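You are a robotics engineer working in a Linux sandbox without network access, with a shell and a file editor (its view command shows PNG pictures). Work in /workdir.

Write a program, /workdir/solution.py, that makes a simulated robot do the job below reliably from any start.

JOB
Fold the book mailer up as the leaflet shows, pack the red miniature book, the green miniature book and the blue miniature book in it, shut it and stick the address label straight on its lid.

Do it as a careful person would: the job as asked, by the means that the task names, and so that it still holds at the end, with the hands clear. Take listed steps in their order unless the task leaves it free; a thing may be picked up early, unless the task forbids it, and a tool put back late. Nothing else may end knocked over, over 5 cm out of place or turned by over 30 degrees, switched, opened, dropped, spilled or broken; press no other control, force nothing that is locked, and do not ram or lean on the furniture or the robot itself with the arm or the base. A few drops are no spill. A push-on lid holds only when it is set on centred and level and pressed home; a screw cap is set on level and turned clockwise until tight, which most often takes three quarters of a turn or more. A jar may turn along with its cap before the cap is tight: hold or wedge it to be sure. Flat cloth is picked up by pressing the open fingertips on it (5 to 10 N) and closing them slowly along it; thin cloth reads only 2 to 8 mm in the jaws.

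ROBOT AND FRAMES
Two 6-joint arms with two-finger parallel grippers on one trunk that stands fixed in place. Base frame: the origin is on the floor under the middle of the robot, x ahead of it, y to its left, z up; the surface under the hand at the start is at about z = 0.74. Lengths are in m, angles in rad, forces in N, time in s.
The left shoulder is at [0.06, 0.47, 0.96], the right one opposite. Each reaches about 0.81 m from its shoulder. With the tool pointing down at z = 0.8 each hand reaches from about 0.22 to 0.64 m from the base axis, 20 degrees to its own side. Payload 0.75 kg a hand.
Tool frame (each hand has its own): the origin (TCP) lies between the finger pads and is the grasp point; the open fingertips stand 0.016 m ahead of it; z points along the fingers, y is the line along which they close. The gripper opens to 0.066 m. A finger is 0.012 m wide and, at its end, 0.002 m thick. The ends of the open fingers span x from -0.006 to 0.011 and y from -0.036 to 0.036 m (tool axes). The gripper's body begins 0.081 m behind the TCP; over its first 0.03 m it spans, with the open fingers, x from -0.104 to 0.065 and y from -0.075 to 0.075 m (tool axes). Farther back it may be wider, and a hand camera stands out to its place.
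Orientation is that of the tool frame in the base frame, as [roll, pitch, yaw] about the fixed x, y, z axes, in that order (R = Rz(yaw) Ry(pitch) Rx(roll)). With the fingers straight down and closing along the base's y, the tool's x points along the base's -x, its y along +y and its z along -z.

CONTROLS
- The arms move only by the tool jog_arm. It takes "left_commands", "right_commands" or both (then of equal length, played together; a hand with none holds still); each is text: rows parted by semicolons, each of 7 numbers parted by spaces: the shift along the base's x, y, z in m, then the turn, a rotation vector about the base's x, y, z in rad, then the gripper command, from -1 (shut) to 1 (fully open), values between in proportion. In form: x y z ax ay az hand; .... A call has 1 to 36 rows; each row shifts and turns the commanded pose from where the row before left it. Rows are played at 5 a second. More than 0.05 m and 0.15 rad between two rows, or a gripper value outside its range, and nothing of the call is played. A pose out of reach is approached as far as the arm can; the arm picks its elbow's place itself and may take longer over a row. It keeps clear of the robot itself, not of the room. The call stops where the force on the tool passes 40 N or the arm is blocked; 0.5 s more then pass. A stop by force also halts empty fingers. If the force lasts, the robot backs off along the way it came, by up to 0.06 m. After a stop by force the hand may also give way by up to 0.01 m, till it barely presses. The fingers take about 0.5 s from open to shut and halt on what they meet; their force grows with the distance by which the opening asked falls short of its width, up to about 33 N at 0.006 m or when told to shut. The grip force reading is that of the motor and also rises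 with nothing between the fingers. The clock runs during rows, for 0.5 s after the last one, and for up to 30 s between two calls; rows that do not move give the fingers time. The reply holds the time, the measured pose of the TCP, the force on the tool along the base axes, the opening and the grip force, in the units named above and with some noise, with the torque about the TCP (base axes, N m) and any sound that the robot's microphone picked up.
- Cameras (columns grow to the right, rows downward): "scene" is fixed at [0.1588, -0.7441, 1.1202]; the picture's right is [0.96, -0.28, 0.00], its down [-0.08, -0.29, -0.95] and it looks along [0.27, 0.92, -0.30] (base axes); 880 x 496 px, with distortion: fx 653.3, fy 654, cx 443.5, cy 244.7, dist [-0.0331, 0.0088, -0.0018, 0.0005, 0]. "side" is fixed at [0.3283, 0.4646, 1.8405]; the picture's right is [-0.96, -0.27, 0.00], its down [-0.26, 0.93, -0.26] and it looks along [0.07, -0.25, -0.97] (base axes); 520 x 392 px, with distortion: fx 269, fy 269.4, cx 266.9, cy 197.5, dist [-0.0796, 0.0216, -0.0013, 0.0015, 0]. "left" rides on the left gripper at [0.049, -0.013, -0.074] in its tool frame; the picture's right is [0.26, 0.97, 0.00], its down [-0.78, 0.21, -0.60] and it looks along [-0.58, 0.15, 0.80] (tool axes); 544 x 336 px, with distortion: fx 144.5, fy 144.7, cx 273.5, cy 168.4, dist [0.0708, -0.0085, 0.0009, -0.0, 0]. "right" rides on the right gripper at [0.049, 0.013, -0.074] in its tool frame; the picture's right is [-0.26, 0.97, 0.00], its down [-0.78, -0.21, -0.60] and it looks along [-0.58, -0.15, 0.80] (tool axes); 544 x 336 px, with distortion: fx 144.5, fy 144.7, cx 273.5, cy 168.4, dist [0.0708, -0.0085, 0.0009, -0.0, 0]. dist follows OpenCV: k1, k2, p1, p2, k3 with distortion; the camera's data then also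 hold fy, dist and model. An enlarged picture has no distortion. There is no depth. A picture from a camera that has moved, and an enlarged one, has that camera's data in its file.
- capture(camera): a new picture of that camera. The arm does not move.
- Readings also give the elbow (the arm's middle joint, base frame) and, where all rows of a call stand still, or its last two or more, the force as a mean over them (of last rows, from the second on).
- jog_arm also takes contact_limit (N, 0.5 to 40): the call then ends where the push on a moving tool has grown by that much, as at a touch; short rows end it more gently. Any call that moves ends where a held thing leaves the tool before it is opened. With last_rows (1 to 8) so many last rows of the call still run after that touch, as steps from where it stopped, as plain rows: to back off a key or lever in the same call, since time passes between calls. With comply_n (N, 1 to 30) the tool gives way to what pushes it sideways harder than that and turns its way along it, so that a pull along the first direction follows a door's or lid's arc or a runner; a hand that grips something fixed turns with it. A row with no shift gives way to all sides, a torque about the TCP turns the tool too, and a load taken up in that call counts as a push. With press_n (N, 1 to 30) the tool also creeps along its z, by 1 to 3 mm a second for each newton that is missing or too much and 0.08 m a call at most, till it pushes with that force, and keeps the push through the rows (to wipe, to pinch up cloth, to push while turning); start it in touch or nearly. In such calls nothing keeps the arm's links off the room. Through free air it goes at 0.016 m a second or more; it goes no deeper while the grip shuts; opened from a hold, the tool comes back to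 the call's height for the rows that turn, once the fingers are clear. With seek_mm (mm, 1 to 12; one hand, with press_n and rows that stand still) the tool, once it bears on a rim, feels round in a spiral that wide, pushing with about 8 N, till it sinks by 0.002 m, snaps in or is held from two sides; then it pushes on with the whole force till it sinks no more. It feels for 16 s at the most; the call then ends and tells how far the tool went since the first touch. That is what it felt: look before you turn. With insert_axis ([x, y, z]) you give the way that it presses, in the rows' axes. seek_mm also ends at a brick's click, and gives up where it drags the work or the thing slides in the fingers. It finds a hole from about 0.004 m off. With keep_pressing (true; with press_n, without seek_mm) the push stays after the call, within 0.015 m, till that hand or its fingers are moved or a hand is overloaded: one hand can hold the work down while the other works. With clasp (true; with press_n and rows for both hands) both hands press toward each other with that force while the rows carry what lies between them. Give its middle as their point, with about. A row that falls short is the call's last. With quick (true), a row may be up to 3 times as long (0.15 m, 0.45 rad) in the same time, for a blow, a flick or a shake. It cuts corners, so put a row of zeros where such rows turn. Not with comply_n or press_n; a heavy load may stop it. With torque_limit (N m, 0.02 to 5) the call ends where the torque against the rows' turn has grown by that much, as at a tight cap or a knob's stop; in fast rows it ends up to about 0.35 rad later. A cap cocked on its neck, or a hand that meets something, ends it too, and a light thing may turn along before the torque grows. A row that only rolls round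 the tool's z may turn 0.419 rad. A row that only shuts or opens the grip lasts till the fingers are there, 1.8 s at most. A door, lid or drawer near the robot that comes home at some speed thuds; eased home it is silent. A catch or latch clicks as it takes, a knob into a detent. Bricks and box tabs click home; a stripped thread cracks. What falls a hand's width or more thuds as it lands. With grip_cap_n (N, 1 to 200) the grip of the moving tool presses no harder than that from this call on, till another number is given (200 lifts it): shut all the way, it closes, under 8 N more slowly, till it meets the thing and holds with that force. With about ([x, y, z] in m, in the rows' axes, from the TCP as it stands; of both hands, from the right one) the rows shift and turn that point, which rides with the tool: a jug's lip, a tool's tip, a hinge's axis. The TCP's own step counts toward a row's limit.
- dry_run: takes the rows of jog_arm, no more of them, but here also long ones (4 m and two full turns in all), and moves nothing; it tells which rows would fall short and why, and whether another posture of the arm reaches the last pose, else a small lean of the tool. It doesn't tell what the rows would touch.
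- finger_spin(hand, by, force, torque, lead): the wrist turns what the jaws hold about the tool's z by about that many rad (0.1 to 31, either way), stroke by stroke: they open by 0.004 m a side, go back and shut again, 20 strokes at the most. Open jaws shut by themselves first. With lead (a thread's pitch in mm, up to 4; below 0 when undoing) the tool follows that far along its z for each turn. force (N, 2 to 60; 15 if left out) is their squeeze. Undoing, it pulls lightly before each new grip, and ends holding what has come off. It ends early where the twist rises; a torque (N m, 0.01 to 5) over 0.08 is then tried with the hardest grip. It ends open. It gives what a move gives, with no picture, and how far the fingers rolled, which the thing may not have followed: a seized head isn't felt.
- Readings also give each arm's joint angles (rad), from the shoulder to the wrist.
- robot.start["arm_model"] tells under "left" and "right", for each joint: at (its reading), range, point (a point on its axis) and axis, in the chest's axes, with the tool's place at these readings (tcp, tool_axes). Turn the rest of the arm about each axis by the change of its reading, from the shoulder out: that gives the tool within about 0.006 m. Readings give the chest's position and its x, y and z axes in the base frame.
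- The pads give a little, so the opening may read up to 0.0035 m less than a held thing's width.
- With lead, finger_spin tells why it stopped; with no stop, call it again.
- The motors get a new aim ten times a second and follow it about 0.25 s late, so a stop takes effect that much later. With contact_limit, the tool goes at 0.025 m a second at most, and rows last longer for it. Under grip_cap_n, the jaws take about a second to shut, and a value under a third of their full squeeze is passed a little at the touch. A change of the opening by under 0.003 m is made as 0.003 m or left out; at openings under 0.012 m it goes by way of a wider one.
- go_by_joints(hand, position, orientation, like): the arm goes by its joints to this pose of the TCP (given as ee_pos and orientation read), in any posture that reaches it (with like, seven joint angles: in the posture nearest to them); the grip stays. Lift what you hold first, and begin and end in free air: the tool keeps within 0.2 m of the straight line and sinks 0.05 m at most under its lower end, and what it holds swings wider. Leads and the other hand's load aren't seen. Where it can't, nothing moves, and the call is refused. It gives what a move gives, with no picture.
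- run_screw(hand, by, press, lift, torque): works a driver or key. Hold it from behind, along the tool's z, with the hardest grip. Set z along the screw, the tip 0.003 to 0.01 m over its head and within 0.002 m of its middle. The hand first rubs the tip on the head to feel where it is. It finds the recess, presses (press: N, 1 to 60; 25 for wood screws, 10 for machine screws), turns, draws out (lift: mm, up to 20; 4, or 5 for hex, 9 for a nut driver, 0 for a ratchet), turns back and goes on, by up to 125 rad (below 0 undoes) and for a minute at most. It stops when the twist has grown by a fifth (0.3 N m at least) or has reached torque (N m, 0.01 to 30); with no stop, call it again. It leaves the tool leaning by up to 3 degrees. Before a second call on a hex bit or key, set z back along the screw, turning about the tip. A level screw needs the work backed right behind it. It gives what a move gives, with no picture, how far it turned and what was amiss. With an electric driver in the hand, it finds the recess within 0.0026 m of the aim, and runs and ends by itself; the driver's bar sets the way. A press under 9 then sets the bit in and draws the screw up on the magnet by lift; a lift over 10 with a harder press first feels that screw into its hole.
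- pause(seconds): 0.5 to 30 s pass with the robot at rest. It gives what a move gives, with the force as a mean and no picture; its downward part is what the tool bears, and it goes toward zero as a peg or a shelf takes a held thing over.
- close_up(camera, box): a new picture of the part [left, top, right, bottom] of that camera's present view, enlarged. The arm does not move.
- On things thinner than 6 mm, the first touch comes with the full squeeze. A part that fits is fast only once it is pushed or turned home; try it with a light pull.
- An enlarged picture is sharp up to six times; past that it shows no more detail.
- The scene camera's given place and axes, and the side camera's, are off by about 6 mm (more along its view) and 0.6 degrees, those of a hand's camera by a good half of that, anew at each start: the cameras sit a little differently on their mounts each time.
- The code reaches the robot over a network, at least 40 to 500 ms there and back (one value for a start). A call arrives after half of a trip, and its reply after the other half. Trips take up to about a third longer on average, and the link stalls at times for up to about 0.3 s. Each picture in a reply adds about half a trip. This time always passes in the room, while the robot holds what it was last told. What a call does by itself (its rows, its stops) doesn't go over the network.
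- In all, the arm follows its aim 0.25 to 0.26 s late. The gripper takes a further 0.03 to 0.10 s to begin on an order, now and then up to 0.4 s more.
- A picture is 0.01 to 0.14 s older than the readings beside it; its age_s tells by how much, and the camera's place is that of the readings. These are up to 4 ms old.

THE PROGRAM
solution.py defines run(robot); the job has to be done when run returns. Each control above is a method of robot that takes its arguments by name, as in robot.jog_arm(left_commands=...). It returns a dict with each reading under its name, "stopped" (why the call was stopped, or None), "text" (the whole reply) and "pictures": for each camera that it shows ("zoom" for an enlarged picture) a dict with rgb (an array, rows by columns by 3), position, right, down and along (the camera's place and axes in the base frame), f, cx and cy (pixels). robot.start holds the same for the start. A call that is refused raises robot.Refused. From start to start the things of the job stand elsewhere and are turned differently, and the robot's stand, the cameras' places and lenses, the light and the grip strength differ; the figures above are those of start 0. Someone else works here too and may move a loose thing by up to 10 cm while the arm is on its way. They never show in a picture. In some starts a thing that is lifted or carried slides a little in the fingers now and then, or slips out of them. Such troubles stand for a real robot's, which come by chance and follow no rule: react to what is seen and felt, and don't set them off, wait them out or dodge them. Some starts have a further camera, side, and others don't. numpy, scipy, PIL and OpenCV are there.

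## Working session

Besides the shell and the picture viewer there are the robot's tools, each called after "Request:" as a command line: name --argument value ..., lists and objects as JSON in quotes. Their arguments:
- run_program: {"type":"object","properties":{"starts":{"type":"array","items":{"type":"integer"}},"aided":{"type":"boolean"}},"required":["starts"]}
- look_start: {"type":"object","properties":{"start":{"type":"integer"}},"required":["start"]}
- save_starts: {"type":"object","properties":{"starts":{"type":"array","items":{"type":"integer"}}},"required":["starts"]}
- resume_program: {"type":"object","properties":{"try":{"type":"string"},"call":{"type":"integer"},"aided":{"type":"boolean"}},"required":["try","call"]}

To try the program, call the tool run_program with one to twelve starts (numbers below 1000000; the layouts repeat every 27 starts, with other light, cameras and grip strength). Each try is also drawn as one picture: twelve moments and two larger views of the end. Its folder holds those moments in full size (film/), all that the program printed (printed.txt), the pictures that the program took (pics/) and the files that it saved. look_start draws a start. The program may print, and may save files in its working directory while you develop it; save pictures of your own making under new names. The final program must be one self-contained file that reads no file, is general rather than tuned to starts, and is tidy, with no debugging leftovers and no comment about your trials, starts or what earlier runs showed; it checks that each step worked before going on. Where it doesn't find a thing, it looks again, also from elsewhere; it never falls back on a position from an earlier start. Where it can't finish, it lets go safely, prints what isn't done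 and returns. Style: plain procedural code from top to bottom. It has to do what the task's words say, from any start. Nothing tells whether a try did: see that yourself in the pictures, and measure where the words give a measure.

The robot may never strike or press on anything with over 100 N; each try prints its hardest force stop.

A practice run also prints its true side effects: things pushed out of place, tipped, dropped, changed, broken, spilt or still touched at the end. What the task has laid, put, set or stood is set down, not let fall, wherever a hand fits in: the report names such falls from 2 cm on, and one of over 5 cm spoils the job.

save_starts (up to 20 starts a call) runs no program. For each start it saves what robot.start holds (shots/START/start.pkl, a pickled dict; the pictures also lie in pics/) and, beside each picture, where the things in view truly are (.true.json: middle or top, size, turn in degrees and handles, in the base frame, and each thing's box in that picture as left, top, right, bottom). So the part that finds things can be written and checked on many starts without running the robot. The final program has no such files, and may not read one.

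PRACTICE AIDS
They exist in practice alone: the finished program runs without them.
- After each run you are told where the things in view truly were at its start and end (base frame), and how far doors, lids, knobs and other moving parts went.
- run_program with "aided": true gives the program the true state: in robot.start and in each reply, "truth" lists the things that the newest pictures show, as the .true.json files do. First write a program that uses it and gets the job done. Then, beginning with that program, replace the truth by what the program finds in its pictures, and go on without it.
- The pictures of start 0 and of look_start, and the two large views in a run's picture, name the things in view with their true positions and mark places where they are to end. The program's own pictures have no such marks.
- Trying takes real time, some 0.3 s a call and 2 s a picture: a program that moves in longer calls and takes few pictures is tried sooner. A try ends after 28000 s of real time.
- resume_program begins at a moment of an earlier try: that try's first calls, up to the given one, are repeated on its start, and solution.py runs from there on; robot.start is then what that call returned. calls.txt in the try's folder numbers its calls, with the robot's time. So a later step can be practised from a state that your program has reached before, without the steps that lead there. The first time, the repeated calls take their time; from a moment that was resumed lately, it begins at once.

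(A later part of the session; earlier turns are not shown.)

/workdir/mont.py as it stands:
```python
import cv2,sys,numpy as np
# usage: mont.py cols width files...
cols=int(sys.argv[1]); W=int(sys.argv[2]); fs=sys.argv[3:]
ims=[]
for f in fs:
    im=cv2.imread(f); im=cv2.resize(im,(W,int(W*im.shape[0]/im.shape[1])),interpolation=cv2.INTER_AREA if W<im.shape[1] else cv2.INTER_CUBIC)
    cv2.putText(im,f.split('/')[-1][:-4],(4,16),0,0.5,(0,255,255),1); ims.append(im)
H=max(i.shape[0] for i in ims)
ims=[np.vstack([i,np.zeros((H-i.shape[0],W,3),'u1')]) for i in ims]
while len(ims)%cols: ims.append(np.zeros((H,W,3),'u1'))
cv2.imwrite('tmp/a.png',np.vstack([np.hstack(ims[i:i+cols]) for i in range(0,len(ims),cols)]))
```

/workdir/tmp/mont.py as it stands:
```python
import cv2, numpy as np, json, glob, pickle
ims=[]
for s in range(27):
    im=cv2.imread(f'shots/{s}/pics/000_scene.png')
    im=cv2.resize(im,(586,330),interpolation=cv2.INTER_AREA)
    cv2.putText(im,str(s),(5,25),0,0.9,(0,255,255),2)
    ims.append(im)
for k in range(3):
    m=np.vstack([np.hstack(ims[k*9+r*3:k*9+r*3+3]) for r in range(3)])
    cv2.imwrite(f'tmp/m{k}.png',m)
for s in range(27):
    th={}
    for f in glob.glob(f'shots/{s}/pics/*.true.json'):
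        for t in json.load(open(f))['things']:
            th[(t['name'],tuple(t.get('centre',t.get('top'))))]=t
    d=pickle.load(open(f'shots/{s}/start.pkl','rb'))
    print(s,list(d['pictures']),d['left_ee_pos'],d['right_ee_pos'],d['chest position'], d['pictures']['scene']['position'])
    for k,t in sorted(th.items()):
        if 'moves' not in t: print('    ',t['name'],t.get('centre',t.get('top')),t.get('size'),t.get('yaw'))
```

```bash
cd /workdir && cat dev/j_fold.py; cat dev/z_dev.py | cut -c1-260
```

```text
# ---------------------------------------------------------------- the front and back walls

ON_LID, ON_BASE = pointing(140, 20, 20), pointing(130, 22, -40)
AT_EDGE, UNDER = pointing(172, 14, 90), pointing(180, 55, 90)
LOWER = lower_finger(UNDER)
TIPPING, BEHIND_FRONT, ON_FLAP = pointing(188, 28, 85), pointing(94, 39, -90), pointing(180, 8, 170)


def hold(hand, u, v, axes, brace=(0, 0), gap=0):
    """Press the mailer onto the table with the fingertips."""
    move(hand, pose(hand, (u, v, 6), axes, gap), pose(hand, (u, v, 3.5), axes, gap, push=(0, 0, -3)), speed=0.06)
    for force in (18, 13, 8):
        if not play({hand: glide(hand, [pose(hand, (u, v, 3.5), axes, gap, push=(*brace, -force))])}):
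            break
    expect({'base': 0})


def at_wing(hand, angle, push=0.0, out=0.0, down=0.0, above=0.0):
    """The pose with a fingertip against the edge of the wing, as that rises."""
    x, r = swung('right wing', angle, (146 + out, 174, above))
    return pose(hand, x, AT_EDGE, 36, LOWER, -push * r[:, 0] - down * UP)


def under_wing(hand, u, height):
    return pose(hand, (u, 180, height), UNDER, 66, LOWER)


def under_lid(hand, angle):
    x, r = swung('back', angle, (86, 180, 0))
    return pose(hand, x, facing(pointing(180, 55 + 15 * min(1, angle / 45))[:, 2], -LOWER * r[:, 2]), 66, LOWER)


def back_stances(hand):
    holder = OTHER[hand]
    return [(holder, pose(holder, (75, 170, 3), ON_LID)), (holder, pose(holder, (20, -10, 3), ON_BASE))] + [
        (hand, target) for target in (at_wing(hand, 0, out=7), under_wing(hand, 154, 2), under_lid(hand, 5), under_lid(hand, 45),
                                      under_lid(hand, 92), drawn_back(under_lid(hand, 45), 75))]


def lift_wing(hand):
    """Bend the flat wing up a little by friction: a fingertip on the table presses on its edge, then rises with it."""
    holder, wing = OTHER[hand], hand + ' wing'
    go({holder: pose(holder, (75, 170, 20), ON_LID), hand: at_wing(hand, 0, out=9, above=12)}, True)
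    confirm()
    move(holder, pose(holder, (75, 170, 15), ON_LID))
    hold(holder, 75, 170, ON_LID, brace=(-3, 0))
    for force in (9, 11, 13):
        locate()
        move(hand, at_wing(hand, 0, out=4, above=3), at_wing(hand, 0, 0, 3, 2), at_wing(hand, 0, 3, 0, 3), at_wing(hand, 0, force, 0, 2), speed=0.02)
        follow(hand, lambda angle: at_wing(hand, angle, force), 0, 23, LOWER, speed=0.02, stray=np.array([-1 / 7, 0, 0]))
        move(hand, at_wing(hand, 12, 4), at_wing(hand, 8, out=8), at_wing(hand, 0, out=12, above=12), speed=0.03)
        expect({wing: 9})
        locate(wing)
        if fold(wing) > 6.5:
            return unload(holder)
    raise Trouble('the wing does not lift')


def raise_back():
    """Get a finger under the lid by its wing and swing lid and back wall up."""
    hand = bring(back_stances, [hand for hand in HANDS if fold(hand + ' wing') > 6.5] or HANDS)
    holder = OTHER[hand]
    if fold(hand + ' wing') < 6.5:
        lift_wing(hand)
    go({hand: under_wing(hand, 158, 12), holder: pose(holder, (20, -10, 20), ON_BASE)}, True)
    hold(holder, 20, -10, ON_BASE)
    confirm()
    move(hand, under_wing(hand, 151, 4), under_wing(hand, 148, 2), under_wing(hand, 136, 2), speed=0.02)
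    move(hand, under_wing(hand, 86, 3))
    move(hand, *[under_lid(hand, angle) for angle in (*np.linspace(5, 92, 12), 75, 60, 45)], speed=0.08)
    expect({'back': 35})
    withdraw(hand, 75)
    unload(holder, rise=40)
    park(*HANDS)
    locate('back', 'base')


def on_back(hand, angle):
    return pose(hand, swung('back', angle, (65, 92, 4))[0], TIPPING)


def behind_front(hand, v, height, force=0):
    return pose(hand, (30, v, height), BEHIND_FRONT, 66, 1, (0, 0, -force))


def under_front(hand, angle, force=0):
    return behind_front(hand, *swung('front', angle, (0, -102, 0))[0][1:], force)


def round_lid(hand, angle, u=78, wider=0, force=0):
    """The pose that has the lid between the fingers, from the side."""
    x = swung('back', angle, (u, np.interp(angle, [120, 150], [145, 135]), max(0, u - 92) * 0.12 - wider / 2))[0]
    r = swung('back', min(angle, 142), x)[1]
    return pose(hand, x, facing(pointing(180, np.interp(angle, [90, 140], [54, 38]))[:, 2], r[:, 2]),
                np.interp(angle, [110, 140], [14, 22]) + wider, -1, (0, 0, -force))


def crease_stances(hand):
    holder = OTHER[hand]
    return [(holder, pose(holder, (195, 0, height), ON_FLAP, 60)) for height in (3, 90)] + [
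        (hand, round_lid(hand, *x)) for x in [(42, 165, 36), (34,), (90,), (125,), (160,), (76, 165, 26)]]


def front_stances(hand):
    holder = OTHER[hand]
    return crease_stances(holder) + [
        (holder, target) for target in (on_back(holder, 69), on_back(holder, 15), pose(holder, (55, 0, 3), TIPPING))] + [
        (hand, target) for target in (behind_front(hand, -116, 80), behind_front(hand, -92, 4), under_front(hand, 100), under_front(hand, 155))]


def bear_down(hand, on_wall):
    """Press an overfolded wall down by and by, so that its ears give way and it comes to its stop."""
    stops = 0
    for angle, force in [(140, 4), (146, 8), (152, 10), (158, 11), (162, 12), (164, 14), (164, 14), (164, 14)]:
        stops += bool(press(hand, *[on_wall(hand, angle, force=force)] * 3))
        if stops > 1:
            break


def raise_front():
    """Tip the base up by pressing the back wall down, set it down with a finger under the front wall, and crease that."""
    hand = bring(front_stances, HANDS)
    holder, back = OTHER[hand], fold('back')
    go({holder: on_back(holder, back + 35 - fold('base')), hand: behind_front(hand, -116, 80 + fold('base'))}, True)
    confirm('base')
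    if fold('front') < 30:
        if fold('base') < 10:
            move(holder, *[on_back(holder, angle) for angle in np.linspace(back + 5, back - 19, 4)], speed=0.06)
        move(hand, behind_front(hand, -112, 35), behind_front(hand, -100, 10), behind_front(hand, -92, 4), speed=0.08)
        move(holder, on_back(holder, back + 5), speed=0.08)
    else:
        move(hand, behind_front(hand, -122, 30), under_front(hand, 20), speed=0.08)
    move(holder, pose(holder, (55, 12, 50), TIPPING), pose(holder, (55, 0, 30), TIPPING), speed=0.08)
    hold(holder, 55, 0, TIPPING)
    expect({'front': max(15, fold('front'))})
    locate()
    follow(hand, lambda angle: under_front(hand, angle), 30, 100, 1, speed=0.06, within=5)
    move(hand, *[under_front(hand, angle) for angle in (80, 60, 48)], speed=0.08)
    unload(holder, rise=10)
    hold(holder, 55, 33, TIPPING)
    follow(hand, lambda angle: under_front(hand, angle), 50, 128, 1, speed=0.06, within=3)
    move(holder, pose(holder, (55, 33, 3.5), TIPPING, push=(0, 0, -8)))
    bear_down(hand, under_front)
    move(hand, *[under_front(hand, angle) for angle in (145, 120, 100, 80, 60)], behind_front(hand, -115, 80), speed=0.1)
    expect({'front': 92, 'left front ear': -40, 'right front ear': -40})
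    go({hand: pose(hand, (150, -70, 110), pointing(140, 20, 0), 60)})
    locate('front', 'left front ear', 'right front ear')
    if fold('front') > 60:
        crease_back(holder)
    else:
        unload(holder, rise=90)
        park(*HANDS)


def back_creased():
    """Whether the back wall has been folded so far that it stays nearly upright; that also bends its ears back."""
    return fold('back') > 76 and fold('left back ear') + fold('right back ear') < -32


def crease_back(hand=None):
    """Take the lid between the fingers and fold the back wall well past upright; the hand, if named, now holds the base down."""
    holding = hand is not None
    if not holding:
        hand = bring(crease_stances, HANDS)
        park(*HANDS)
    holder = OTHER[hand]
    go({holder: pose(holder, (195, 0, 90), ON_FLAP, 60)})
    hold(holder, 195, 0, ON_FLAP, gap=60)
    if holding:
        unload(hand, rise=90)
    go({hand: pose(hand, (170, 40, 110), pointing(180, 40, 90), 50)})
    go({hand: round_lid(hand, fold('back') + 8, 165, 36)}, True)
    confirm('back')
    back = fold('back')
    move(hand, round_lid(hand, back, 155, 36), round_lid(hand, back, 78, 36), round_lid(hand, back), speed=0.08)
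    follow(hand, lambda angle: round_lid(hand, angle), back, 130, -1, speed=0.08, within=4)
    bear_down(hand, round_lid)
    move(hand, *[round_lid(hand, angle) for angle in np.linspace(145, 78, 8)], round_lid(hand, 76, 78, 26), round_lid(hand, 76, 165, 26), speed=0.1)
    S['pressed']['back'] += 1
    expect({'back': 80, 'lid': -5, hand + ' wing': -20, 'left back ear': -40, 'right back ear': -40})
    unload(holder, rise=60)
    park(*HANDS)
    locate('back', 'front', hand + ' wing', 'left back ear', 'right back ear')

import pickle, base64, time, zlib
np.set_printoptions(precision=1, suppress=True, linewidth=200)
NCALL = [0]; MOCK = False; CHEAT = True; STOP = None; LOG = []; CLICKS = []
_print = print
def print(*a, **k):
    if MOCK: return _print(*a, **k)
    with open('out.txt', 'a') as f: _print(*a, file=f, **k)
TRACE = []
_play = play
def play(tracks, **options):
    import traceback
    why = _play(tracks, **options)
    f = [x for x in traceback.extract_stack() if 'solution' in x.filename and x.name not in ('go', 'move', 'press', 'settle', 'follow', 'play', '<lambda>', 'unload', 'let_go', 'withdraw', 'limit_grip')][-1]
    if why: print('   STOP', NCALL[0], '%s:%d' % (f.name, f.lineno), why[:32], {h: len(r) for h, r in tracks.items()}, *[(h[0], tip(h).round().astype(int).tolist(), S['reply'][h + '_wrist_force'], np.degrees(S['q'][h]).round().astype(int).tolist()) for h in HA
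    if TRACE:
        S['truth'] = []; n = NCALL[0]
        for c in TRACE: look(c) if c in S['lens'] else seek(c)
        box, folds = true_state(); o, B = box_frame(); d = B.T @ (box_frame(box)[0] - o) * 1000
        print('  %d %s:%d' % (n, f.name, f.lineno), 'box %.0f,%.0f,%.0f' % (d[0], d[1], np.degrees(box[2] - S['box'][2])), short({k: v for k, v in folds.items() if not ONLY or k in ONLY or k.split()[0] in ONLY and 'wing' not in k}),
              *['| %s %s g%.1f F%s' % (h[0], tip(h).round().astype(int).tolist(), jaws(h), (own_side(h)[1].T @ S['reply'][h + '_wrist_force']).round().astype(int).tolist()) for h in tracks])
    return why
ONLY = []
class Counted:
    def __init__(self, robot): self.r = robot; self.start = robot.start; self.Refused = robot.Refused
    def __getattr__(self, name):
        f = getattr(self.r, name)
        def call(**kw):
            NCALL[0] += 1
            out = f(**kw)
            if out.get('truth') is not None and name in ('capture', 'close_up'): S['truth'] = S.get('truth', []) + out['truth']
            t = [l[:120] for l in out['text'].split('\n') if l and not re.match(r'(clock|left_|right_|chest|stops so far|stopped|\w+ joints allow)', l)]
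            if t and name not in ('capture', 'close_up'): print('   TEXT', NCALL[0], t)
            return out
        return call
def slim(S): return {k: ({n: {a: (b if a != 'rgb' else np.broadcast_to(np.uint8(0), b.shape).shape) for a, b in l.items() if a not in ('card', 'redness', 'light')} for n, l in v.items()} if k == 'lens' else v)
                     for k, v in S.items() if k not in ('robot', 'sights', 'reply', 'truth')}
def unslim():
    for l in S['lens'].values(): l['rgb'] = np.zeros(l['rgb'], 'u1')
def checkpoint(name):
    d = slim(S); d['ncall'] = NCALL[0]
    pickle.dump(d, open('ck_%s.pkl' % name, 'wb'))
def begin(robot):
    robot = Counted(robot)
    if STATE:
        states = [pickle.loads(zlib.decompress(base64.b64decode(x))) for x in STATE]
        def off(d):
            if robot.start.get('pictures'): return min(abs(p['cx'] - l['cx']) + abs(p['f'] - l['f']) for p in robot.start['pictures'].values() for l in d['lens'].values())
            return np.linalg.norm(d['read']['left'][0] - robot.start['left_ee_pos']) + np.linalg.norm(d['read']['right'][0] - robot.start['right_ee_pos'])
        S.update(min(states, key=off) if len(states) > 1 else states[0]); S['robot'] = robot; NCALL[0] = S['ncall']; unslim(); S.setdefault('swept', set(PANELS)); S['pressed'].setdefault('lid', 0); S['pressed'].setdefault('back', 1); S.setdefault('wall', 0.647
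        S['reply'] = robot.start
        if 'left_finger_gap' not in robot.start: S['reply'] = {h + '_finger_gap': S['grip'][h] for h in HANDS}; S['reply']['clock'] = 0
    return robot
def announce(name, n):
    print('>> %s%s [%d, %ds]' % (name, '' if n == 1 else ' #%d' % n, NCALL[0], S['reply'].get('clock', 0)), where())
    if not MOCK: checkpoint('%03d' % NCALL[0])
    if STOP and STOP(name, n): raise SystemExit
def where(): return '%d,%d,%d %s' % (*(S['box'] * [1000, 1000, 57.296]).round(), short({k: v for k, v in S['folds'].items() if not (k.split()[0] in HANDS and wall_closed(k.split()[0]) and 'wing' not in k)}))
def short(f): return ' '.join('%s%.0f' % (abbr(k), v) for k, v in sorted(f.items()) if abs(v) > 4)
LOCAL = {'front': (0, -82.9), 'back': (0, 83.1), 'lid': (0, 164.5), 'base': (0, 0), 'tuck': (0, 242)}
for _n, _s in SIDE.items(): LOCAL.update({_n + ' outer': (135 * _s, 0), _n + ' top': (169.8 * _s, 0), _n + ' inner': (203.9 * _s, 0), _n + ' wing': (115.4 * _s, 164.3), _n + ' front ear': (122.5 * _s, -81.6), _n + ' back ear': (122.5 * _s, 81.6)})
def pname(t): return t['name'][12:].replace(' wall top', ' top').replace(' wall', '').replace('lid wing', 'wing').replace(' flap', '') or 'base'
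def mapped(c):
    a, b = S['gauge']; return box_frame(a)[0] + about_z(a[2] - b[2]) @ (np.array(c) - box_frame(b)[0])
def true_state():
    T = list({t['name']: t for t in S.get('truth', []) if t['name'].startswith('book mailer') and 'centre' in t and pname(t) in LOCAL}.values())
    f = dict(S['folds']); f.update({pname(t): t['now'] for t in T if 'now' in t})
    if len(T) < 3: print('   (no truth)'); return S['box'], f
    seen = [pname(t) for t in T]
    free = ['base'] + [k for k in PANELS if k != 'base' and (abs(f.get(k, 0) - 93) < 0.05 or k not in seen and any(PANELS[n]['parent'] == k for n in seen))]
    def res(x):
        F = panel_frames({**f, **dict(zip(free, x[3:]))}); o, B = box_frame(x[:3])
        return np.r_[np.concatenate([o + B @ (F[pname(t)][0] @ np.r_[LOCAL[pname(t)], 0] * MM + F[pname(t)][1]) - mapped(t['centre']) for t in T]), [(a - f.get(k, 0)) * 1e-5 for k, a in zip(free, x[3:])]]
    r = least_squares(res, np.r_[S['box'], [f.get(k, 0) for k in free]]); f.update(zip(free, r.x[3:]))
    if abs(f['base']) < 1: f['base'] = 0
    if np.abs(r.fun).max() > .004: print('   misfit %.0f' % (np.abs(r.fun).max() * 1000))
    return r.x[:3], f
def set_gauge():
    if not aided(): return
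    S['gauge'] = (S['box'], S['box']); S['truth'] = []; look('side' if 'side' in S['lens'] else 'scene'); S['gauge'] = (S['box'].copy(), true_state()[0])
def packed_pic(pic): return {k: (cv2.imencode('.png', v)[1] if k == 'rgb' else v) for k, v in pic.items() if k not in ('card', 'redness', 'light')}
def log(kind, pics, **more):
    import traceback
    with open('log.pkl', 'ab') as f:
        pickle.dump(dict(kind=kind, call=NCALL[0], pics=[packed_pic(p) for p in pics], box=S['box'], folds=dict(S['folds']), load=dict(S['load']), things=dict(S['things']),
                         caller='/'.join(x.name for x in traceback.extract_stack() if x.name not in ('log', 'report', 'locate', 'run', 'work', '<module>', 'snap') and 'solution' in x.filename),
                         others=[t for t in S.get('truth', []) if 'mailer' not in t['name']], **more), f)
def snap(*cams):
    if MOCK: return
    S['truth'] = []; pics = [look(c) for c in cams]; log('snap', pics)
    for t in {t['name']: t for t in S['truth'] if t['name'] == 'address label' and aided()}.values():
        o, B = own_side('right'); print('    label', B.T @ (mapped(t['centre']) - o) * 1000, round(t['yaw'] - np.degrees(S['gauge'][1][2] - S['gauge'][0][2] + S['box'][2]), 1), t['tilt'])
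_look = look; _locate = locate; _find_rectangle = find_rectangle
def locate(*loose, **more):
    if MOCK: return 0
    S['truth'] = []
    return _locate(*loose, **more)
def find_rectangle(pics, colour, size, z, middle, reach, *yaws):
    place = _find_rectangle(pics, colour, size, z, middle, reach, *yaws)
    if np.max(reach) > 0.03: log('find', pics, colour=colour, z=z(np.array(middle, float))[2], middle=middle, reach=reach, result=place)
    return place
def seen_names(): return {pname(t) for t in S.get('truth', []) if t['name'].startswith('book mailer') and 'centre' in t}
def seek(name):
    o, B = box_frame(); R, t = panel_frames(S['folds'])[name]; x = o + B @ (R @ np.r_[LOCAL[name], 0] * MM + t)
    for cam in ['side', name.split()[0] if name.split()[0] in HANDS else 'scene']:
        if name not in seen_names(): look(cam, x + 0.02 * np.r_[np.eye(3), -np.eye(3)])
def aided(): return bool(S['robot'].start.get('truth')) or bool(S.get('truth'))
def report(views, loose, fit):
    import traceback
    caller = '/'.join(x.name for x in traceback.extract_stack() if x.name not in ('report', 'locate', 'run', 'work', '<module>') and 'solution' in x.filename).replace('/confirm', '/c')
    moved = np.r_[about_z(S['box'][2])[:2, :2].T @ (fit[0] - S['box'])[:2] * 1000, np.degrees(fit[0][2] - S['box'][2])]
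    text = '    ~ %d %s m%s n%d s%.2f %s' % (NCALL[0], caller[-24:], moved.round().astype(int).tolist(), fit[2], fit[3], ' '.join('%s%.0f' % (abbr(k), fit[1][k]) for l in loose for k in (riders(l) if 'outer' in l else [l])))
    true = None
    if aided():
        if len(seen_names()) < 6: look('side' if 'side' in S['lens'] else 'scene')
        keep = S['folds']; S['folds'] = fit[1]; true = true_state(); S['folds'] = keep
        e = np.r_[about_z(true[0][2])[:2, :2].T @ (fit[0] - true[0])[:2] * 1000, np.degrees(fit[0][2] - true[0][2])]
        text += ' | e%s %s' % (e.round().astype(int).tolist(), ' '.join('%s=%.0f(%+.0f)' % (abbr(k), true[1][k], v - true[1][k]) for k, v in fit[1].items() if (k in seen_names() or k == 'base') and abs(v - true[1][k]) > (14 if k.split()[0] in HANDS and wall_cl
    print(text.replace(', ', ','))
    log('locate', [v['pic'] for v in views], loose=loose, true=true, seen=seen_names(), fit=fit, pinch=dict(S['pinch']))
def abbr(k): return 'tilt' if k == 'base' else ''.join(w[0] for w in k.split()).upper()
def true_books():
    if MOCK or not aided(): return ''
    T = {tuple(np.round(t['centre'], 2)): t for t in S['truth'] if t['name'] == 'miniature book'}.values(); box = true_state()[0]; o, B = box_frame(box)
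    return [[*((mapped(t['centre']) - o) @ B * 1000).round().astype(int).tolist(), round((t['yaw'] - np.degrees(S['gauge'][1][2] - S['gauge'][0][2] + box[2]) + 90) % 180 - 90)] for t in T if np.linalg.norm(mapped(t['centre']) - o) < .12]
```

```bash
cd /workdir && P=runs/114_start129/pics; python3 mont.py 2 600 $P/105_left.png $P/106_right.png $P/117_zoom.png $P/118_zoom.png $P/137_zoom.png $P/138_zoom.png; cat dev/i_place.py
```

```text
# ---------------------------------------------------------------- keeping track of the mailer and making room for a step

PLACES = np.stack(np.meshgrid(np.arange(0.29, 0.445, 0.01), np.arange(-0.12, 0.245, 0.01),
                              np.radians(np.arange(-125, -54, 5))), -1).reshape(-1, 3)
AMPLE = 18 * MM
PINCHED_AT = 87.5


def fold(name):
    return S['folds'].get(name, 0.0)


def expect(folds):
    S['folds'] = {**S['folds'], **folds}


def views_of(cameras):
    o, B = box_frame()
    around = (np.r_[card_points(S['folds']), card_points({}) * 0.6] * 1.15) @ B.T + o
    return [make_view(look(name, around if name in HANDS else None), 3 if name in S['pinch'] else 1) for name in cameras]


def locate(*loose, untouched=False):
    """Look at the mailer with the hands' cameras; the named creases may stand anywhere. Returns how far it has moved."""
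    for hand in filter(wall_closed, HANDS):
        expect({hand + ' outer': 89, hand + ' top': 90, hand + ' inner': 90, 'back': 90, 'front': 90})
    views, before = views_of(HANDS), S['box']
    held = bool(S['pinch']) or any(S['push'][hand].any() for hand in HANDS)
    fit = best_fit(views, before, S['folds'], loose, untouched, held)
    report(views, loose, fit)  # DEV
    if not (agrees(fit, 0.28) or held and untouched):
        raise Trouble('the mailer does not look as expected')
    S['box'], S['folds'] = fit[:2]
    return distance(before, S['box'])


def confirm(*loose):
    """Look again just before touching the mailer."""
    if locate(*loose, untouched=True) > 20 * MM:
        raise Trouble('the mailer has been moved')


def parked(hand, place=None):
    for u, v in [(205, -20), (205, -60), (235, -80), (260, -120), (300, -150)]:
        target = pose(hand, (u, v, 185), pointing(180, 23, 0), 66, place=place)
        if ease(hand, *target[:2]) > 0:
            break
    return target


def park(*hands):
    """Wait beside the mailer, looking at it, out of the other hand's way."""
    for hand in hands:
        if hand in S['pinch']:
            let_go(hand)
        if np.linalg.norm(parked(hand)[0] - aimed(hand)[0]) > 25 * MM or S['grip'][hand] < OPEN / 2:
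            go({hand: parked(hand)})


def ease(hand, p, R):
    """How far tool poses lie within the arm's reach and the wrist's range, as a length."""
    wrist = p - 0.2 * R[..., 2] - S['model'][hand]['point'][1]
    span = np.linalg.norm(wrist, axis=-1)
    rise = np.arcsin(wrist[..., 2] / span) + np.arccos(np.clip((0.306 ** 2 + span ** 2 - 0.3 ** 2) / (0.612 * span), -1, 1))
    forearm = unit(wrist - 0.306 * (np.cos(rise)[..., None] * unit(wrist * [1, 1, 0]) + np.sin(rise)[..., None] * UP))
    bend = np.degrees(np.arccos((forearm * R[..., 2]).sum(-1)))
    twist = np.degrees(np.arccos(np.clip((unit(cross(forearm, R[..., 2])) * R[..., 1]).sum(-1), -1, 1)))
    return np.min([0.59 - span, (np.degrees(rise) - 10.7) * 4 * MM, (bend - 12) * 2 * MM, (172 - twist) * 2 * MM], 0)


def at_places(points, places):
    """Points given in the mailer's axes, for each place of the mailer."""
    B = Rotation.from_euler('z', places[:, 2:]).as_matrix()
    return points @ B.transpose(0, 2, 1) + np.c_[places[:, :2], np.full(len(places), TABLE + HALF)][:, None]


def thinned(points, cell):
    return points[np.unique((points / cell).round(), axis=0, return_index=True)[1]]


def hands_room(stances, places):
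    """For each place of the mailer, the least room that the hands have in the stances (hand, pose) on it."""
    o, B = box_frame()
    room, low = np.full(len(places), np.inf), []
    for hand, (p, R, gap, _) in stances:
        frame = at_places(np.r_[[p - o], p - o + R.T] @ B, places)
        room = np.minimum(room, ease(hand, frame[:, 0], (frame[:, 1:] - frame[:, :1]).transpose(0, 2, 1)))
        low += [[*(p - o + R @ ball[:3]) @ B, ball[3]] for ball in tool_balls(gap)]
    low = thinned(np.array([ball for ball in low if ball[2] - ball[3] < 0.11]), 12 * MM)
    within = room > -AMPLE
    middles = at_places(low[:, :3], places[within])
    gaps = [to_thing(middles, ROBOT_STAND) - 12 * MM] + [to_thing(middles, thing) for thing in S['things'].values()]
    room[within] = np.minimum(room[within], (np.min(gaps, 0) - low[:, 3]).min(1))
    return room


def card_room(places):
    """For each place of the mailer, its distance from the other things."""
    frames = panel_frames(S['folds']).values()
    edges = np.concatenate([EDGE[EDGE_PANEL == k] @ R.T + t for k, (R, t) in enumerate(frames)])
    points = at_places(thinned(edges[edges[:, 2] < 0.1], 20 * MM), places)
    return np.min([to_thing(points, thing).min(1) for thing in [ROBOT_STAND, *S['things'].values()]], 0)


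def pinch_place(hand):
    """Where along the front wall a hand takes it: near its own corner, unless a wing stands there or soon will."""
    return -20 if len(S['packed']) == len(COLOURS) or fold(hand + ' wing') > 45 else 52


def on_front(hand, height=34, force=0, gap=0, v=-51.5, place=None):
    """The pose that pinches the front wall, a little short of upright so that the inner walls get past its rim."""
    out = turn([np.radians(90 - PINCHED_AT), 0, 0])
    point = (S['pinch'].get(hand, pinch_place(hand)), v + 32 * out[1, 2], height)
    return pose(hand, point, out @ facing(pointing(180, 25)[:, 2], (0, 1, 0)), gap, push=(0, 0, -force), place=place)


def pinch_stances(hand):
    return [(hand, on_front(hand, 85, 0, 44)), (hand, on_front(hand, gap=44))]


def steady_front(hand):
    """Pinch the front wall upright and press the mailer onto the table with it."""
    if S['pinch'].get(hand) == pinch_place(hand):
        return
    park(OTHER[hand])
    if hand in S['pinch']:
        let_go(hand)

    def over(height):
        return on_front(hand, height, 0, 44, swung('front', fold('front'), (0, -114, 0))[0][1])

    go({hand: over(90)}, True)
    confirm()
    move(hand, over(85), over(55), on_front(hand, gap=44), speed=0.08)
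    move(hand, *[on_front(hand, gap=gap) for gap in (25, 8, 0, 0, 0)], on_front(hand, force=10))
    if jaws(hand) < 1.2:
        raise Trouble('the front wall is not between the fingers')
    S['pinch'][hand] = pinch_place(hand)
    expect({'front': PINCHED_AT})


def carry(hand, target):
    """Draw the mailer to another place by its pinched front wall."""
    start, idle = S['box'], OTHER[hand]
    steady_front(hand)
    go({idle: parked(idle, max(start, target, key=lambda place: -SIDE[idle] * place[1]))})
    move(hand, *[on_front(hand, 37, place=start + part * (target - start)) for part in np.linspace(0, 1, 6)],
         on_front(hand, place=target), on_front(hand, force=10, place=target), speed=0.08)
    S['box'] = target
    park(idle)


def on_flap(hand, height, force=0, place=None):
    if fold('lid') >= 20:
        return pose(hand, (80 if fold('lid') > 68 else 98.5, -20, height + 62.5), pointing(180, 30, 90), push=(0, 0, -force), place=place)
    for v, lean in [(83, 15), (20, 15), (20, 28), (-30, 28)][int(fold('back') >= 8):]:
        if ease(hand, *pose(hand, (135, v, 20), pointing(160, lean))[:2]) > 5 * MM:
            break
    return pose(hand, (135, v, height), pointing(160, lean), push=(0, 0, -force), place=place)


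def slide(target):
    """Slide the mailer over the table with a fingertip at either side, on a flat flap, on the top of a side wall or on the lid."""
    def together(*stages):
        if play({hand: glide(hand, [on_flap(hand, *stage) for stage in stages]) for hand in HANDS}):
            raise Trouble('the mailer does not slide')

    go({hand: on_flap(hand, 20 + fold('base')) for hand in HANDS}, True)
    confirm()
    start = S['box']
    together((20, 0), (5, 0), (3.5, 6))
    together(*[(3.5, 6, start + part * (target - start)) for part in np.linspace(0, 1, 2 + int(distance(start, target) / 0.007))[1:]])
    ends = {hand: on_flap(hand, 3.5, 6, target) for hand in HANDS}
    play({hand: glide(hand, [(end[0] + np.clip(1.2 * lag(hand, end), -0.02, 0.02) * [1, 1, 0], *end[1:])]) for hand, end in ends.items()})
    S['box'] = target
    expect({'base': 0})
    unload(*HANDS, rise=30)


def best_place(stances, moving):
    """The place with most room for the stances that is near, square and free to go to: its merit, room and the place."""
    places = np.r_[[S['box']], PLACES[PLACES[:, 0] > S['nearest']]]
    room = hands_room(stances, places)
    room[1:] = np.minimum(room[1:], hands_room(moving, places[1:]) + AMPLE / 2)
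    chosen = np.r_[0, 1 + np.argsort(-room[1:])[:2500]]
    places, clear = places[chosen], card_room(places[chosen])
    room = np.minimum(room[chosen], clear)
    merit = np.minimum(room, AMPLE) - 0.025 * distance(places, S['box']) - 0.015 * np.abs(places[:, 2] + np.pi / 2)
    merit[0] += 7 * MM
    for k in np.argsort(-merit):
        if card_room(places[0] + np.linspace(0, 1, 8)[:, None] * (places[k] - places[0])).min() >= min(clear[0], 8 * MM) - MM:
            return merit[k], room[k], places[k] if k else None


def bring(stances, hands):
    """Move the mailer to where one of the hands has room for a step with stances(hand); returns that hand."""
    for _ in range(4):
        plans = []
        for hand in hands:
            movers = [OTHER[hand], hand] if fold('front') > 60 and fold('lid') < 20 else [None]
            movers.sort(key=lambda mover: mover and hands_room(pinch_stances(mover), S['box'][None])[0] < 0)
            moving = pinch_stances(movers[0]) if movers[0] else [(each, on_flap(each, 4)) for each in HANDS]
            plans.append((*best_place(stances(hand), moving), hand, movers[0]))
        _, room, target, hand, mover = max(plans, key=lambda plan: plan[0])
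        print('   plan', stances.__name__, hand, '%.0f' % (room / MM), None if target is None else (target * [1000, 1000, 57.3]).round())  # DEV
        if target is None:
            break
        carry(mover, target) if mover else slide(target)
        locate('base')
    return hand
```

View /workdir/tmp/a.png

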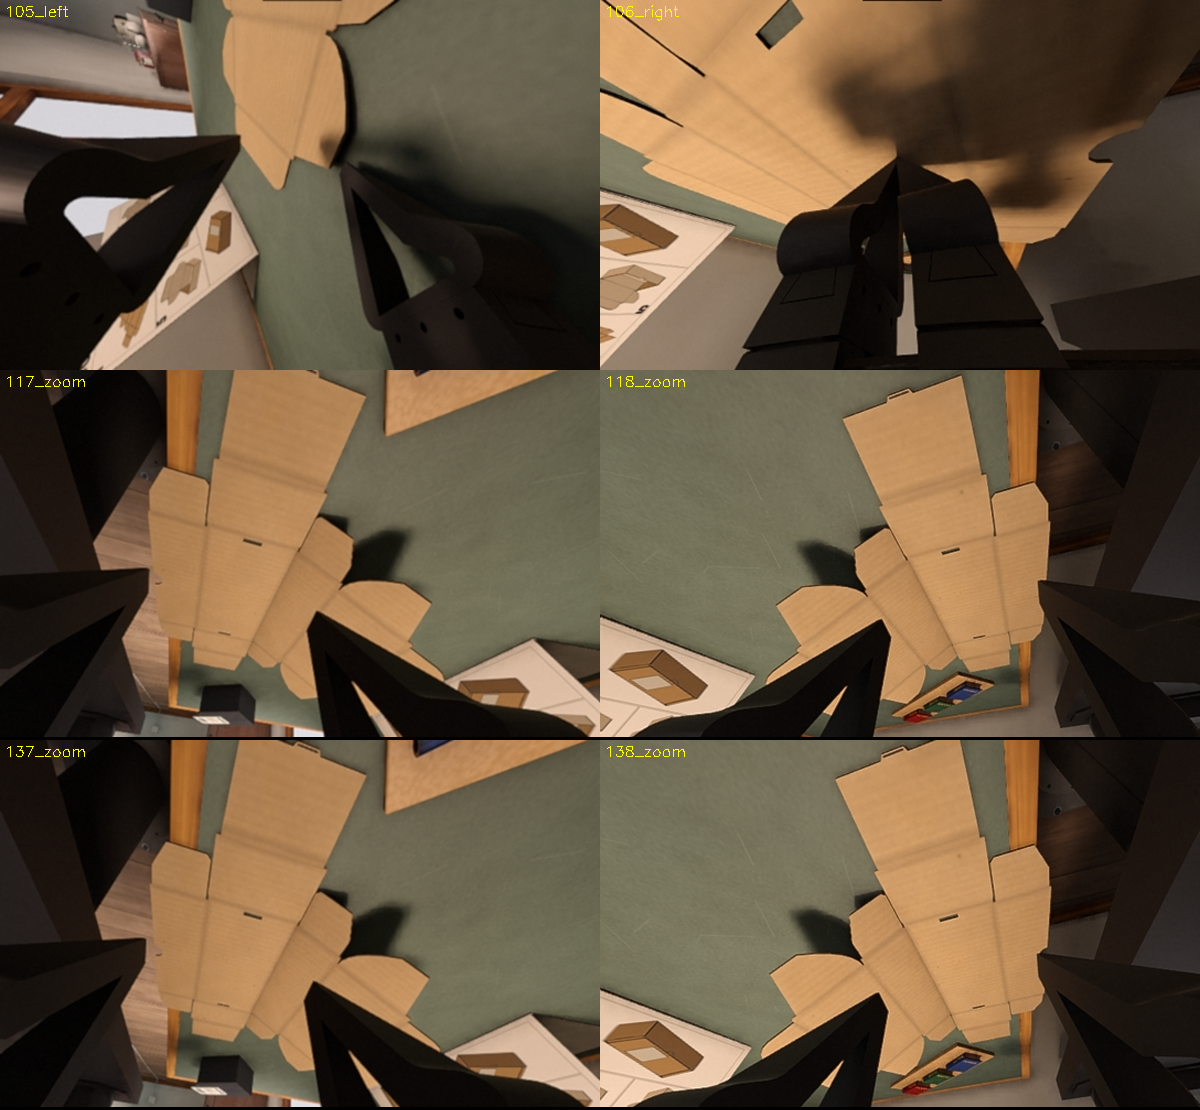

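```bash
cd /workdir && P=runs/114_start129/pics; python3 mont.py 2 600 $P/125_left.png $P/126_right.png $P/145_left.png $P/146_right.png; cat dev/e_cam.py
```

```text
# ---------------------------------------------------------------- cameras

CARD_WARMER = 0.11


def pixels(pic, c):
    """Pixels of points given in the camera's axes."""
    x = c[..., :2] / np.maximum(c[..., 2:], 1e-3)
    if 'dist' in pic:
        k1, k2, p1, p2, _ = pic['dist']
        a, b = x[..., 0], x[..., 1]
        r2 = np.minimum(a * a + b * b, 5)
        k = 1 + k1 * r2 + k2 * r2 * r2
        x = np.stack([a * k + 2 * p1 * a * b + p2 * (r2 + 2 * a * a), b * k + p1 * (r2 + 2 * b * b) + 2 * p2 * a * b], -1)
    return x * [pic['f'], pic.get('fy', pic['f'])] + [pic['cx'], pic['cy']]


def rays(pic, xy):
    """Directions, in the camera's axes, of the rays through pixels."""
    lens = np.array([[pic['f'], 0, pic['cx']], [0, pic.get('fy', pic['f']), pic['cy']], [0, 0, 1]])
    x = cv2.undistortPoints(xy.reshape(-1, 1, 2).astype('f8'), lens, np.array(pic.get('dist', [0] * 5), float))[:, 0]
    return unit(np.c_[x, np.ones(len(x))])


def given_pose(pic):
    U, _, V = np.linalg.svd(np.array([pic['right'], pic['down'], pic['along']]).T)
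    return np.array(pic['position'], float), U @ V


def camera_pose(pic, cal=None):
    """Where the camera truly was, by the calibration."""
    name = pic['camera']
    cal = S['cal'][name] if cal is None else cal
    if name not in HANDS:
        p, R = given_pose(pic)
        return p + cal[:3], turn(cal[3:]) @ R
    p, R = true_pose(name, pic['q'][name], cal)
    offset, axes = S['mount'][name]
    return p + R @ (offset + cal[12:15]), R @ turn(cal[15:18]) @ axes


def sample(image, xy, outside=0.0):
    return map_coordinates(image, [xy[..., 1], xy[..., 0]], order=1, mode='constant', cval=outside)


def sample_at(pic, image, points, outside=0.0):
    """The image's values where the points appear in it."""
    p, R = camera_pose(pic)
    c = (points - p) @ R
    return np.where(c[..., 2] > 0.35 * np.linalg.norm(c, axis=-1), sample(image, pixels(pic, c), outside), outside)


def colours(pic, blur=0.7):
    """Brightness, and how much redder and how much less blue than the bare table each pixel is."""
    red, green, blue = cv2.split(cv2.GaussianBlur(pic['rgb'].astype('f4'), (0, 0), blur))
    warm, yellow = S['tint'].get(pic['camera'], (0, 0))
    return np.maximum(red, np.maximum(green, blue)), (red - green) / (red + green + 10) - warm, (green - blue) / (green + blue + 10) - yellow


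def card_or_table(pic):
    """For each pixel: 1 for card, -1 for the table, 0 where it is too dark or too colourful to tell."""
    bright, warm, yellow = colours(pic, 1.0)
    sure = np.clip((bright - 30) / 25, 0, 1) * np.clip((0.22 - yellow) / 0.05, 0, 1) * np.clip((0.2 - np.abs(warm - 0.05)) / 0.04, 0, 1)
    return np.clip((warm - CARD_WARMER / 2) / 0.03, -1, 1) * sure


def arm_depth(pic):
    """For each pixel, the distance to the arms, where they are in view."""
    height, width = pic['rgb'].shape[:2]
    grid = np.stack(np.meshgrid(np.arange(1.5, width, 4), np.arange(1.5, height, 4)), -1)
    p, R = camera_pose(pic)
    middles, radii = [], []
    for hand in HANDS:
        count = 2 * len(FINGER_BALLS) if hand == pic['camera'] else None
        for column, values in zip((middles, radii), balls(hand, pic['q'][hand], pic['gap'][hand])):
            column.extend(values[:count])
    c, radii = (np.array(middles) - p) @ R, np.array(radii) * 1.1
    along = rays(pic, grid) @ c.T
    depth = np.where(((c * c).sum(1) - along ** 2 < radii ** 2) & (along > 0), along, 9).min(1).reshape(grid.shape[:2])
    return cv2.resize(cv2.erode(depth.astype('f4'), np.ones((3, 3))), (width, height), interpolation=cv2.INTER_NEAREST)


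def note_arms(pic, name):
    """Note in a picture which camera took it and how the arms stood."""
    pic.update(camera=name, q=dict(S['q']), gap={hand: S['reply'][hand + '_finger_gap'] for hand in HANDS})
    if name in HANDS:
        p, R = given_pose(pic)
        offset, axes = S['mount'][name]
        q = solve(name, p - R @ axes.T @ offset, R @ axes.T, S['q'][name])
        pic['q'][name] = S['q'][name] if q is None else q
    return pic


def start_cameras(start):
    """Note how the cameras are mounted, and the colour that the table has in each."""
    S.update(mount={}, tint={}, lens={})
    table = np.stack(np.meshgrid(np.arange(0.3, 0.62, 0.005), np.arange(-0.45, 0.62, 0.005), TABLE), -1)
    for name, pic in start['pictures'].items():
        if name in HANDS:
            p, R = given_pose(pic)
            P, Q = S['read'][name]
            S['mount'][name] = (Q.T @ (p - P), Q.T @ R)
        else:
            S['cal'][name] = np.zeros(6)
        S['lens'][name] = dict(note_arms(pic, name))
        bright, warm, yellow = [sample_at(pic, image, table) for image in colours(pic, 1.5)]
        lit = bright > 50
        greener = lit & (warm <= np.percentile(warm[lit], 60))
        S['tint'][name] = np.array([np.median(warm[greener]), np.median(yellow[greener])], 'f4')


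def look(name, points=None):
    """A new picture; enlarged round the points where they take up little of the camera's view."""
    if points is not None:
        lens = dict(S['lens'][name], q=S['q'])
        p, R = camera_pose(lens)
        xy = pixels(lens, (points - p) @ R)
        size = np.array(lens['rgb'].shape[1::-1])
        low, high = np.clip(xy.min(0), 0, size), np.clip(xy.max(0), 0, size)
        half = max(((high - low) / size).max(), 0.25) * size / 2
        if half[0] < 0.33 * size[0]:
            middle = np.clip((low + high) / 2, half, size - half)
            box = [int(x) for x in (*(middle - half), *(middle + half))]
            return note_arms(S['robot'].close_up(camera=name, box=box)['pictures']['zoom'], name)
    return note_arms(S['robot'].capture(camera=name)['pictures'][name], name)


def level(z):
    """A level surface: the function that gives its points for their x and y."""
    return lambda xy: np.concatenate([xy, np.full_like(xy[..., :1], z)], -1)


def find_shape(views, outlines, surface, low, high, cell, yaws):
    """Where between two corners outlines on a surface best match views (picture, likeness): place and score."""
    radius = int(max(np.linalg.norm(outline, axis=1).max() for outline in outlines) / cell) + 6
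    x, y = np.meshgrid(*[np.arange(a - radius * cell, b + (radius + 1) * cell, cell) for a, b in zip(low, high)])
    total = sum(sample_at(pic, likeness, surface(np.dstack([x, y]))) for pic, likeness in views).astype('f4')
    best = (-np.inf, None)
    for yaw in yaws:
        shape = np.zeros((2 * radius + 1,) * 2, 'u1')
        for outline in outlines:
            corners = outline @ about_z(yaw)[:2, :2].T / cell + radius
            cv2.fillPoly(shape, [np.round(corners * 16).astype('i4')], 1, shift=4)
        template = (2.0 * shape - cv2.dilate(shape, np.ones((11, 11)))) / shape.sum()
        _, score, _, at = cv2.minMaxLoc(cv2.matchTemplate(total, template.astype('f4'), cv2.TM_CCORR))
        if score > best[0]:
            best = (score, np.array([x[0, at[0] + radius], y[at[1] + radius, 0], yaw]))
    return best[1], best[0]


def edge_profile(image, x, across, span):
    """The image's values along lines across an edge, in half-pixel steps."""
    steps = np.arange(-span, span + 0.1, 0.5)
    return sample(image, x[:, None] + steps[:, None] * across[:, None], np.nan)


def strongest(strength, span):
    """For each line of edge strengths: where the peak lies, in pixels from the middle, and its height."""
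    rows, i = np.arange(len(strength)), strength[:, 1:-1].argmax(1) + 1
    a, b, c = strength[rows, i - 1], strength[rows, i], strength[rows, i + 1]
    return (i + np.clip(0.5 * (a - c) / (a - 2 * b + c - 1e-6), -1, 1)) / 2 - span, b


def outline_drop(pic, x, across, span):
    """How sharply card gives way to table along lines across an edge."""
    redness = edge_profile(pic['redness'], x, across, span + 0.5)
    card = edge_profile(pic['card'], x, across, span + 3)
    return np.nan_to_num((redness[:, :-2] - redness[:, 2:]) * (card[:, :-12] > 0.2) * (card[:, 12:] < -0.2))


def mark_card(pic):
    red, green, blue = cv2.split(cv2.GaussianBlur(pic['rgb'].astype('f4'), (0, 0), 0.7))
    pic.update(card=card_or_table(pic), redness=red - 0.4 * (green + blue), light=np.log(red + green + blue + 40))
```

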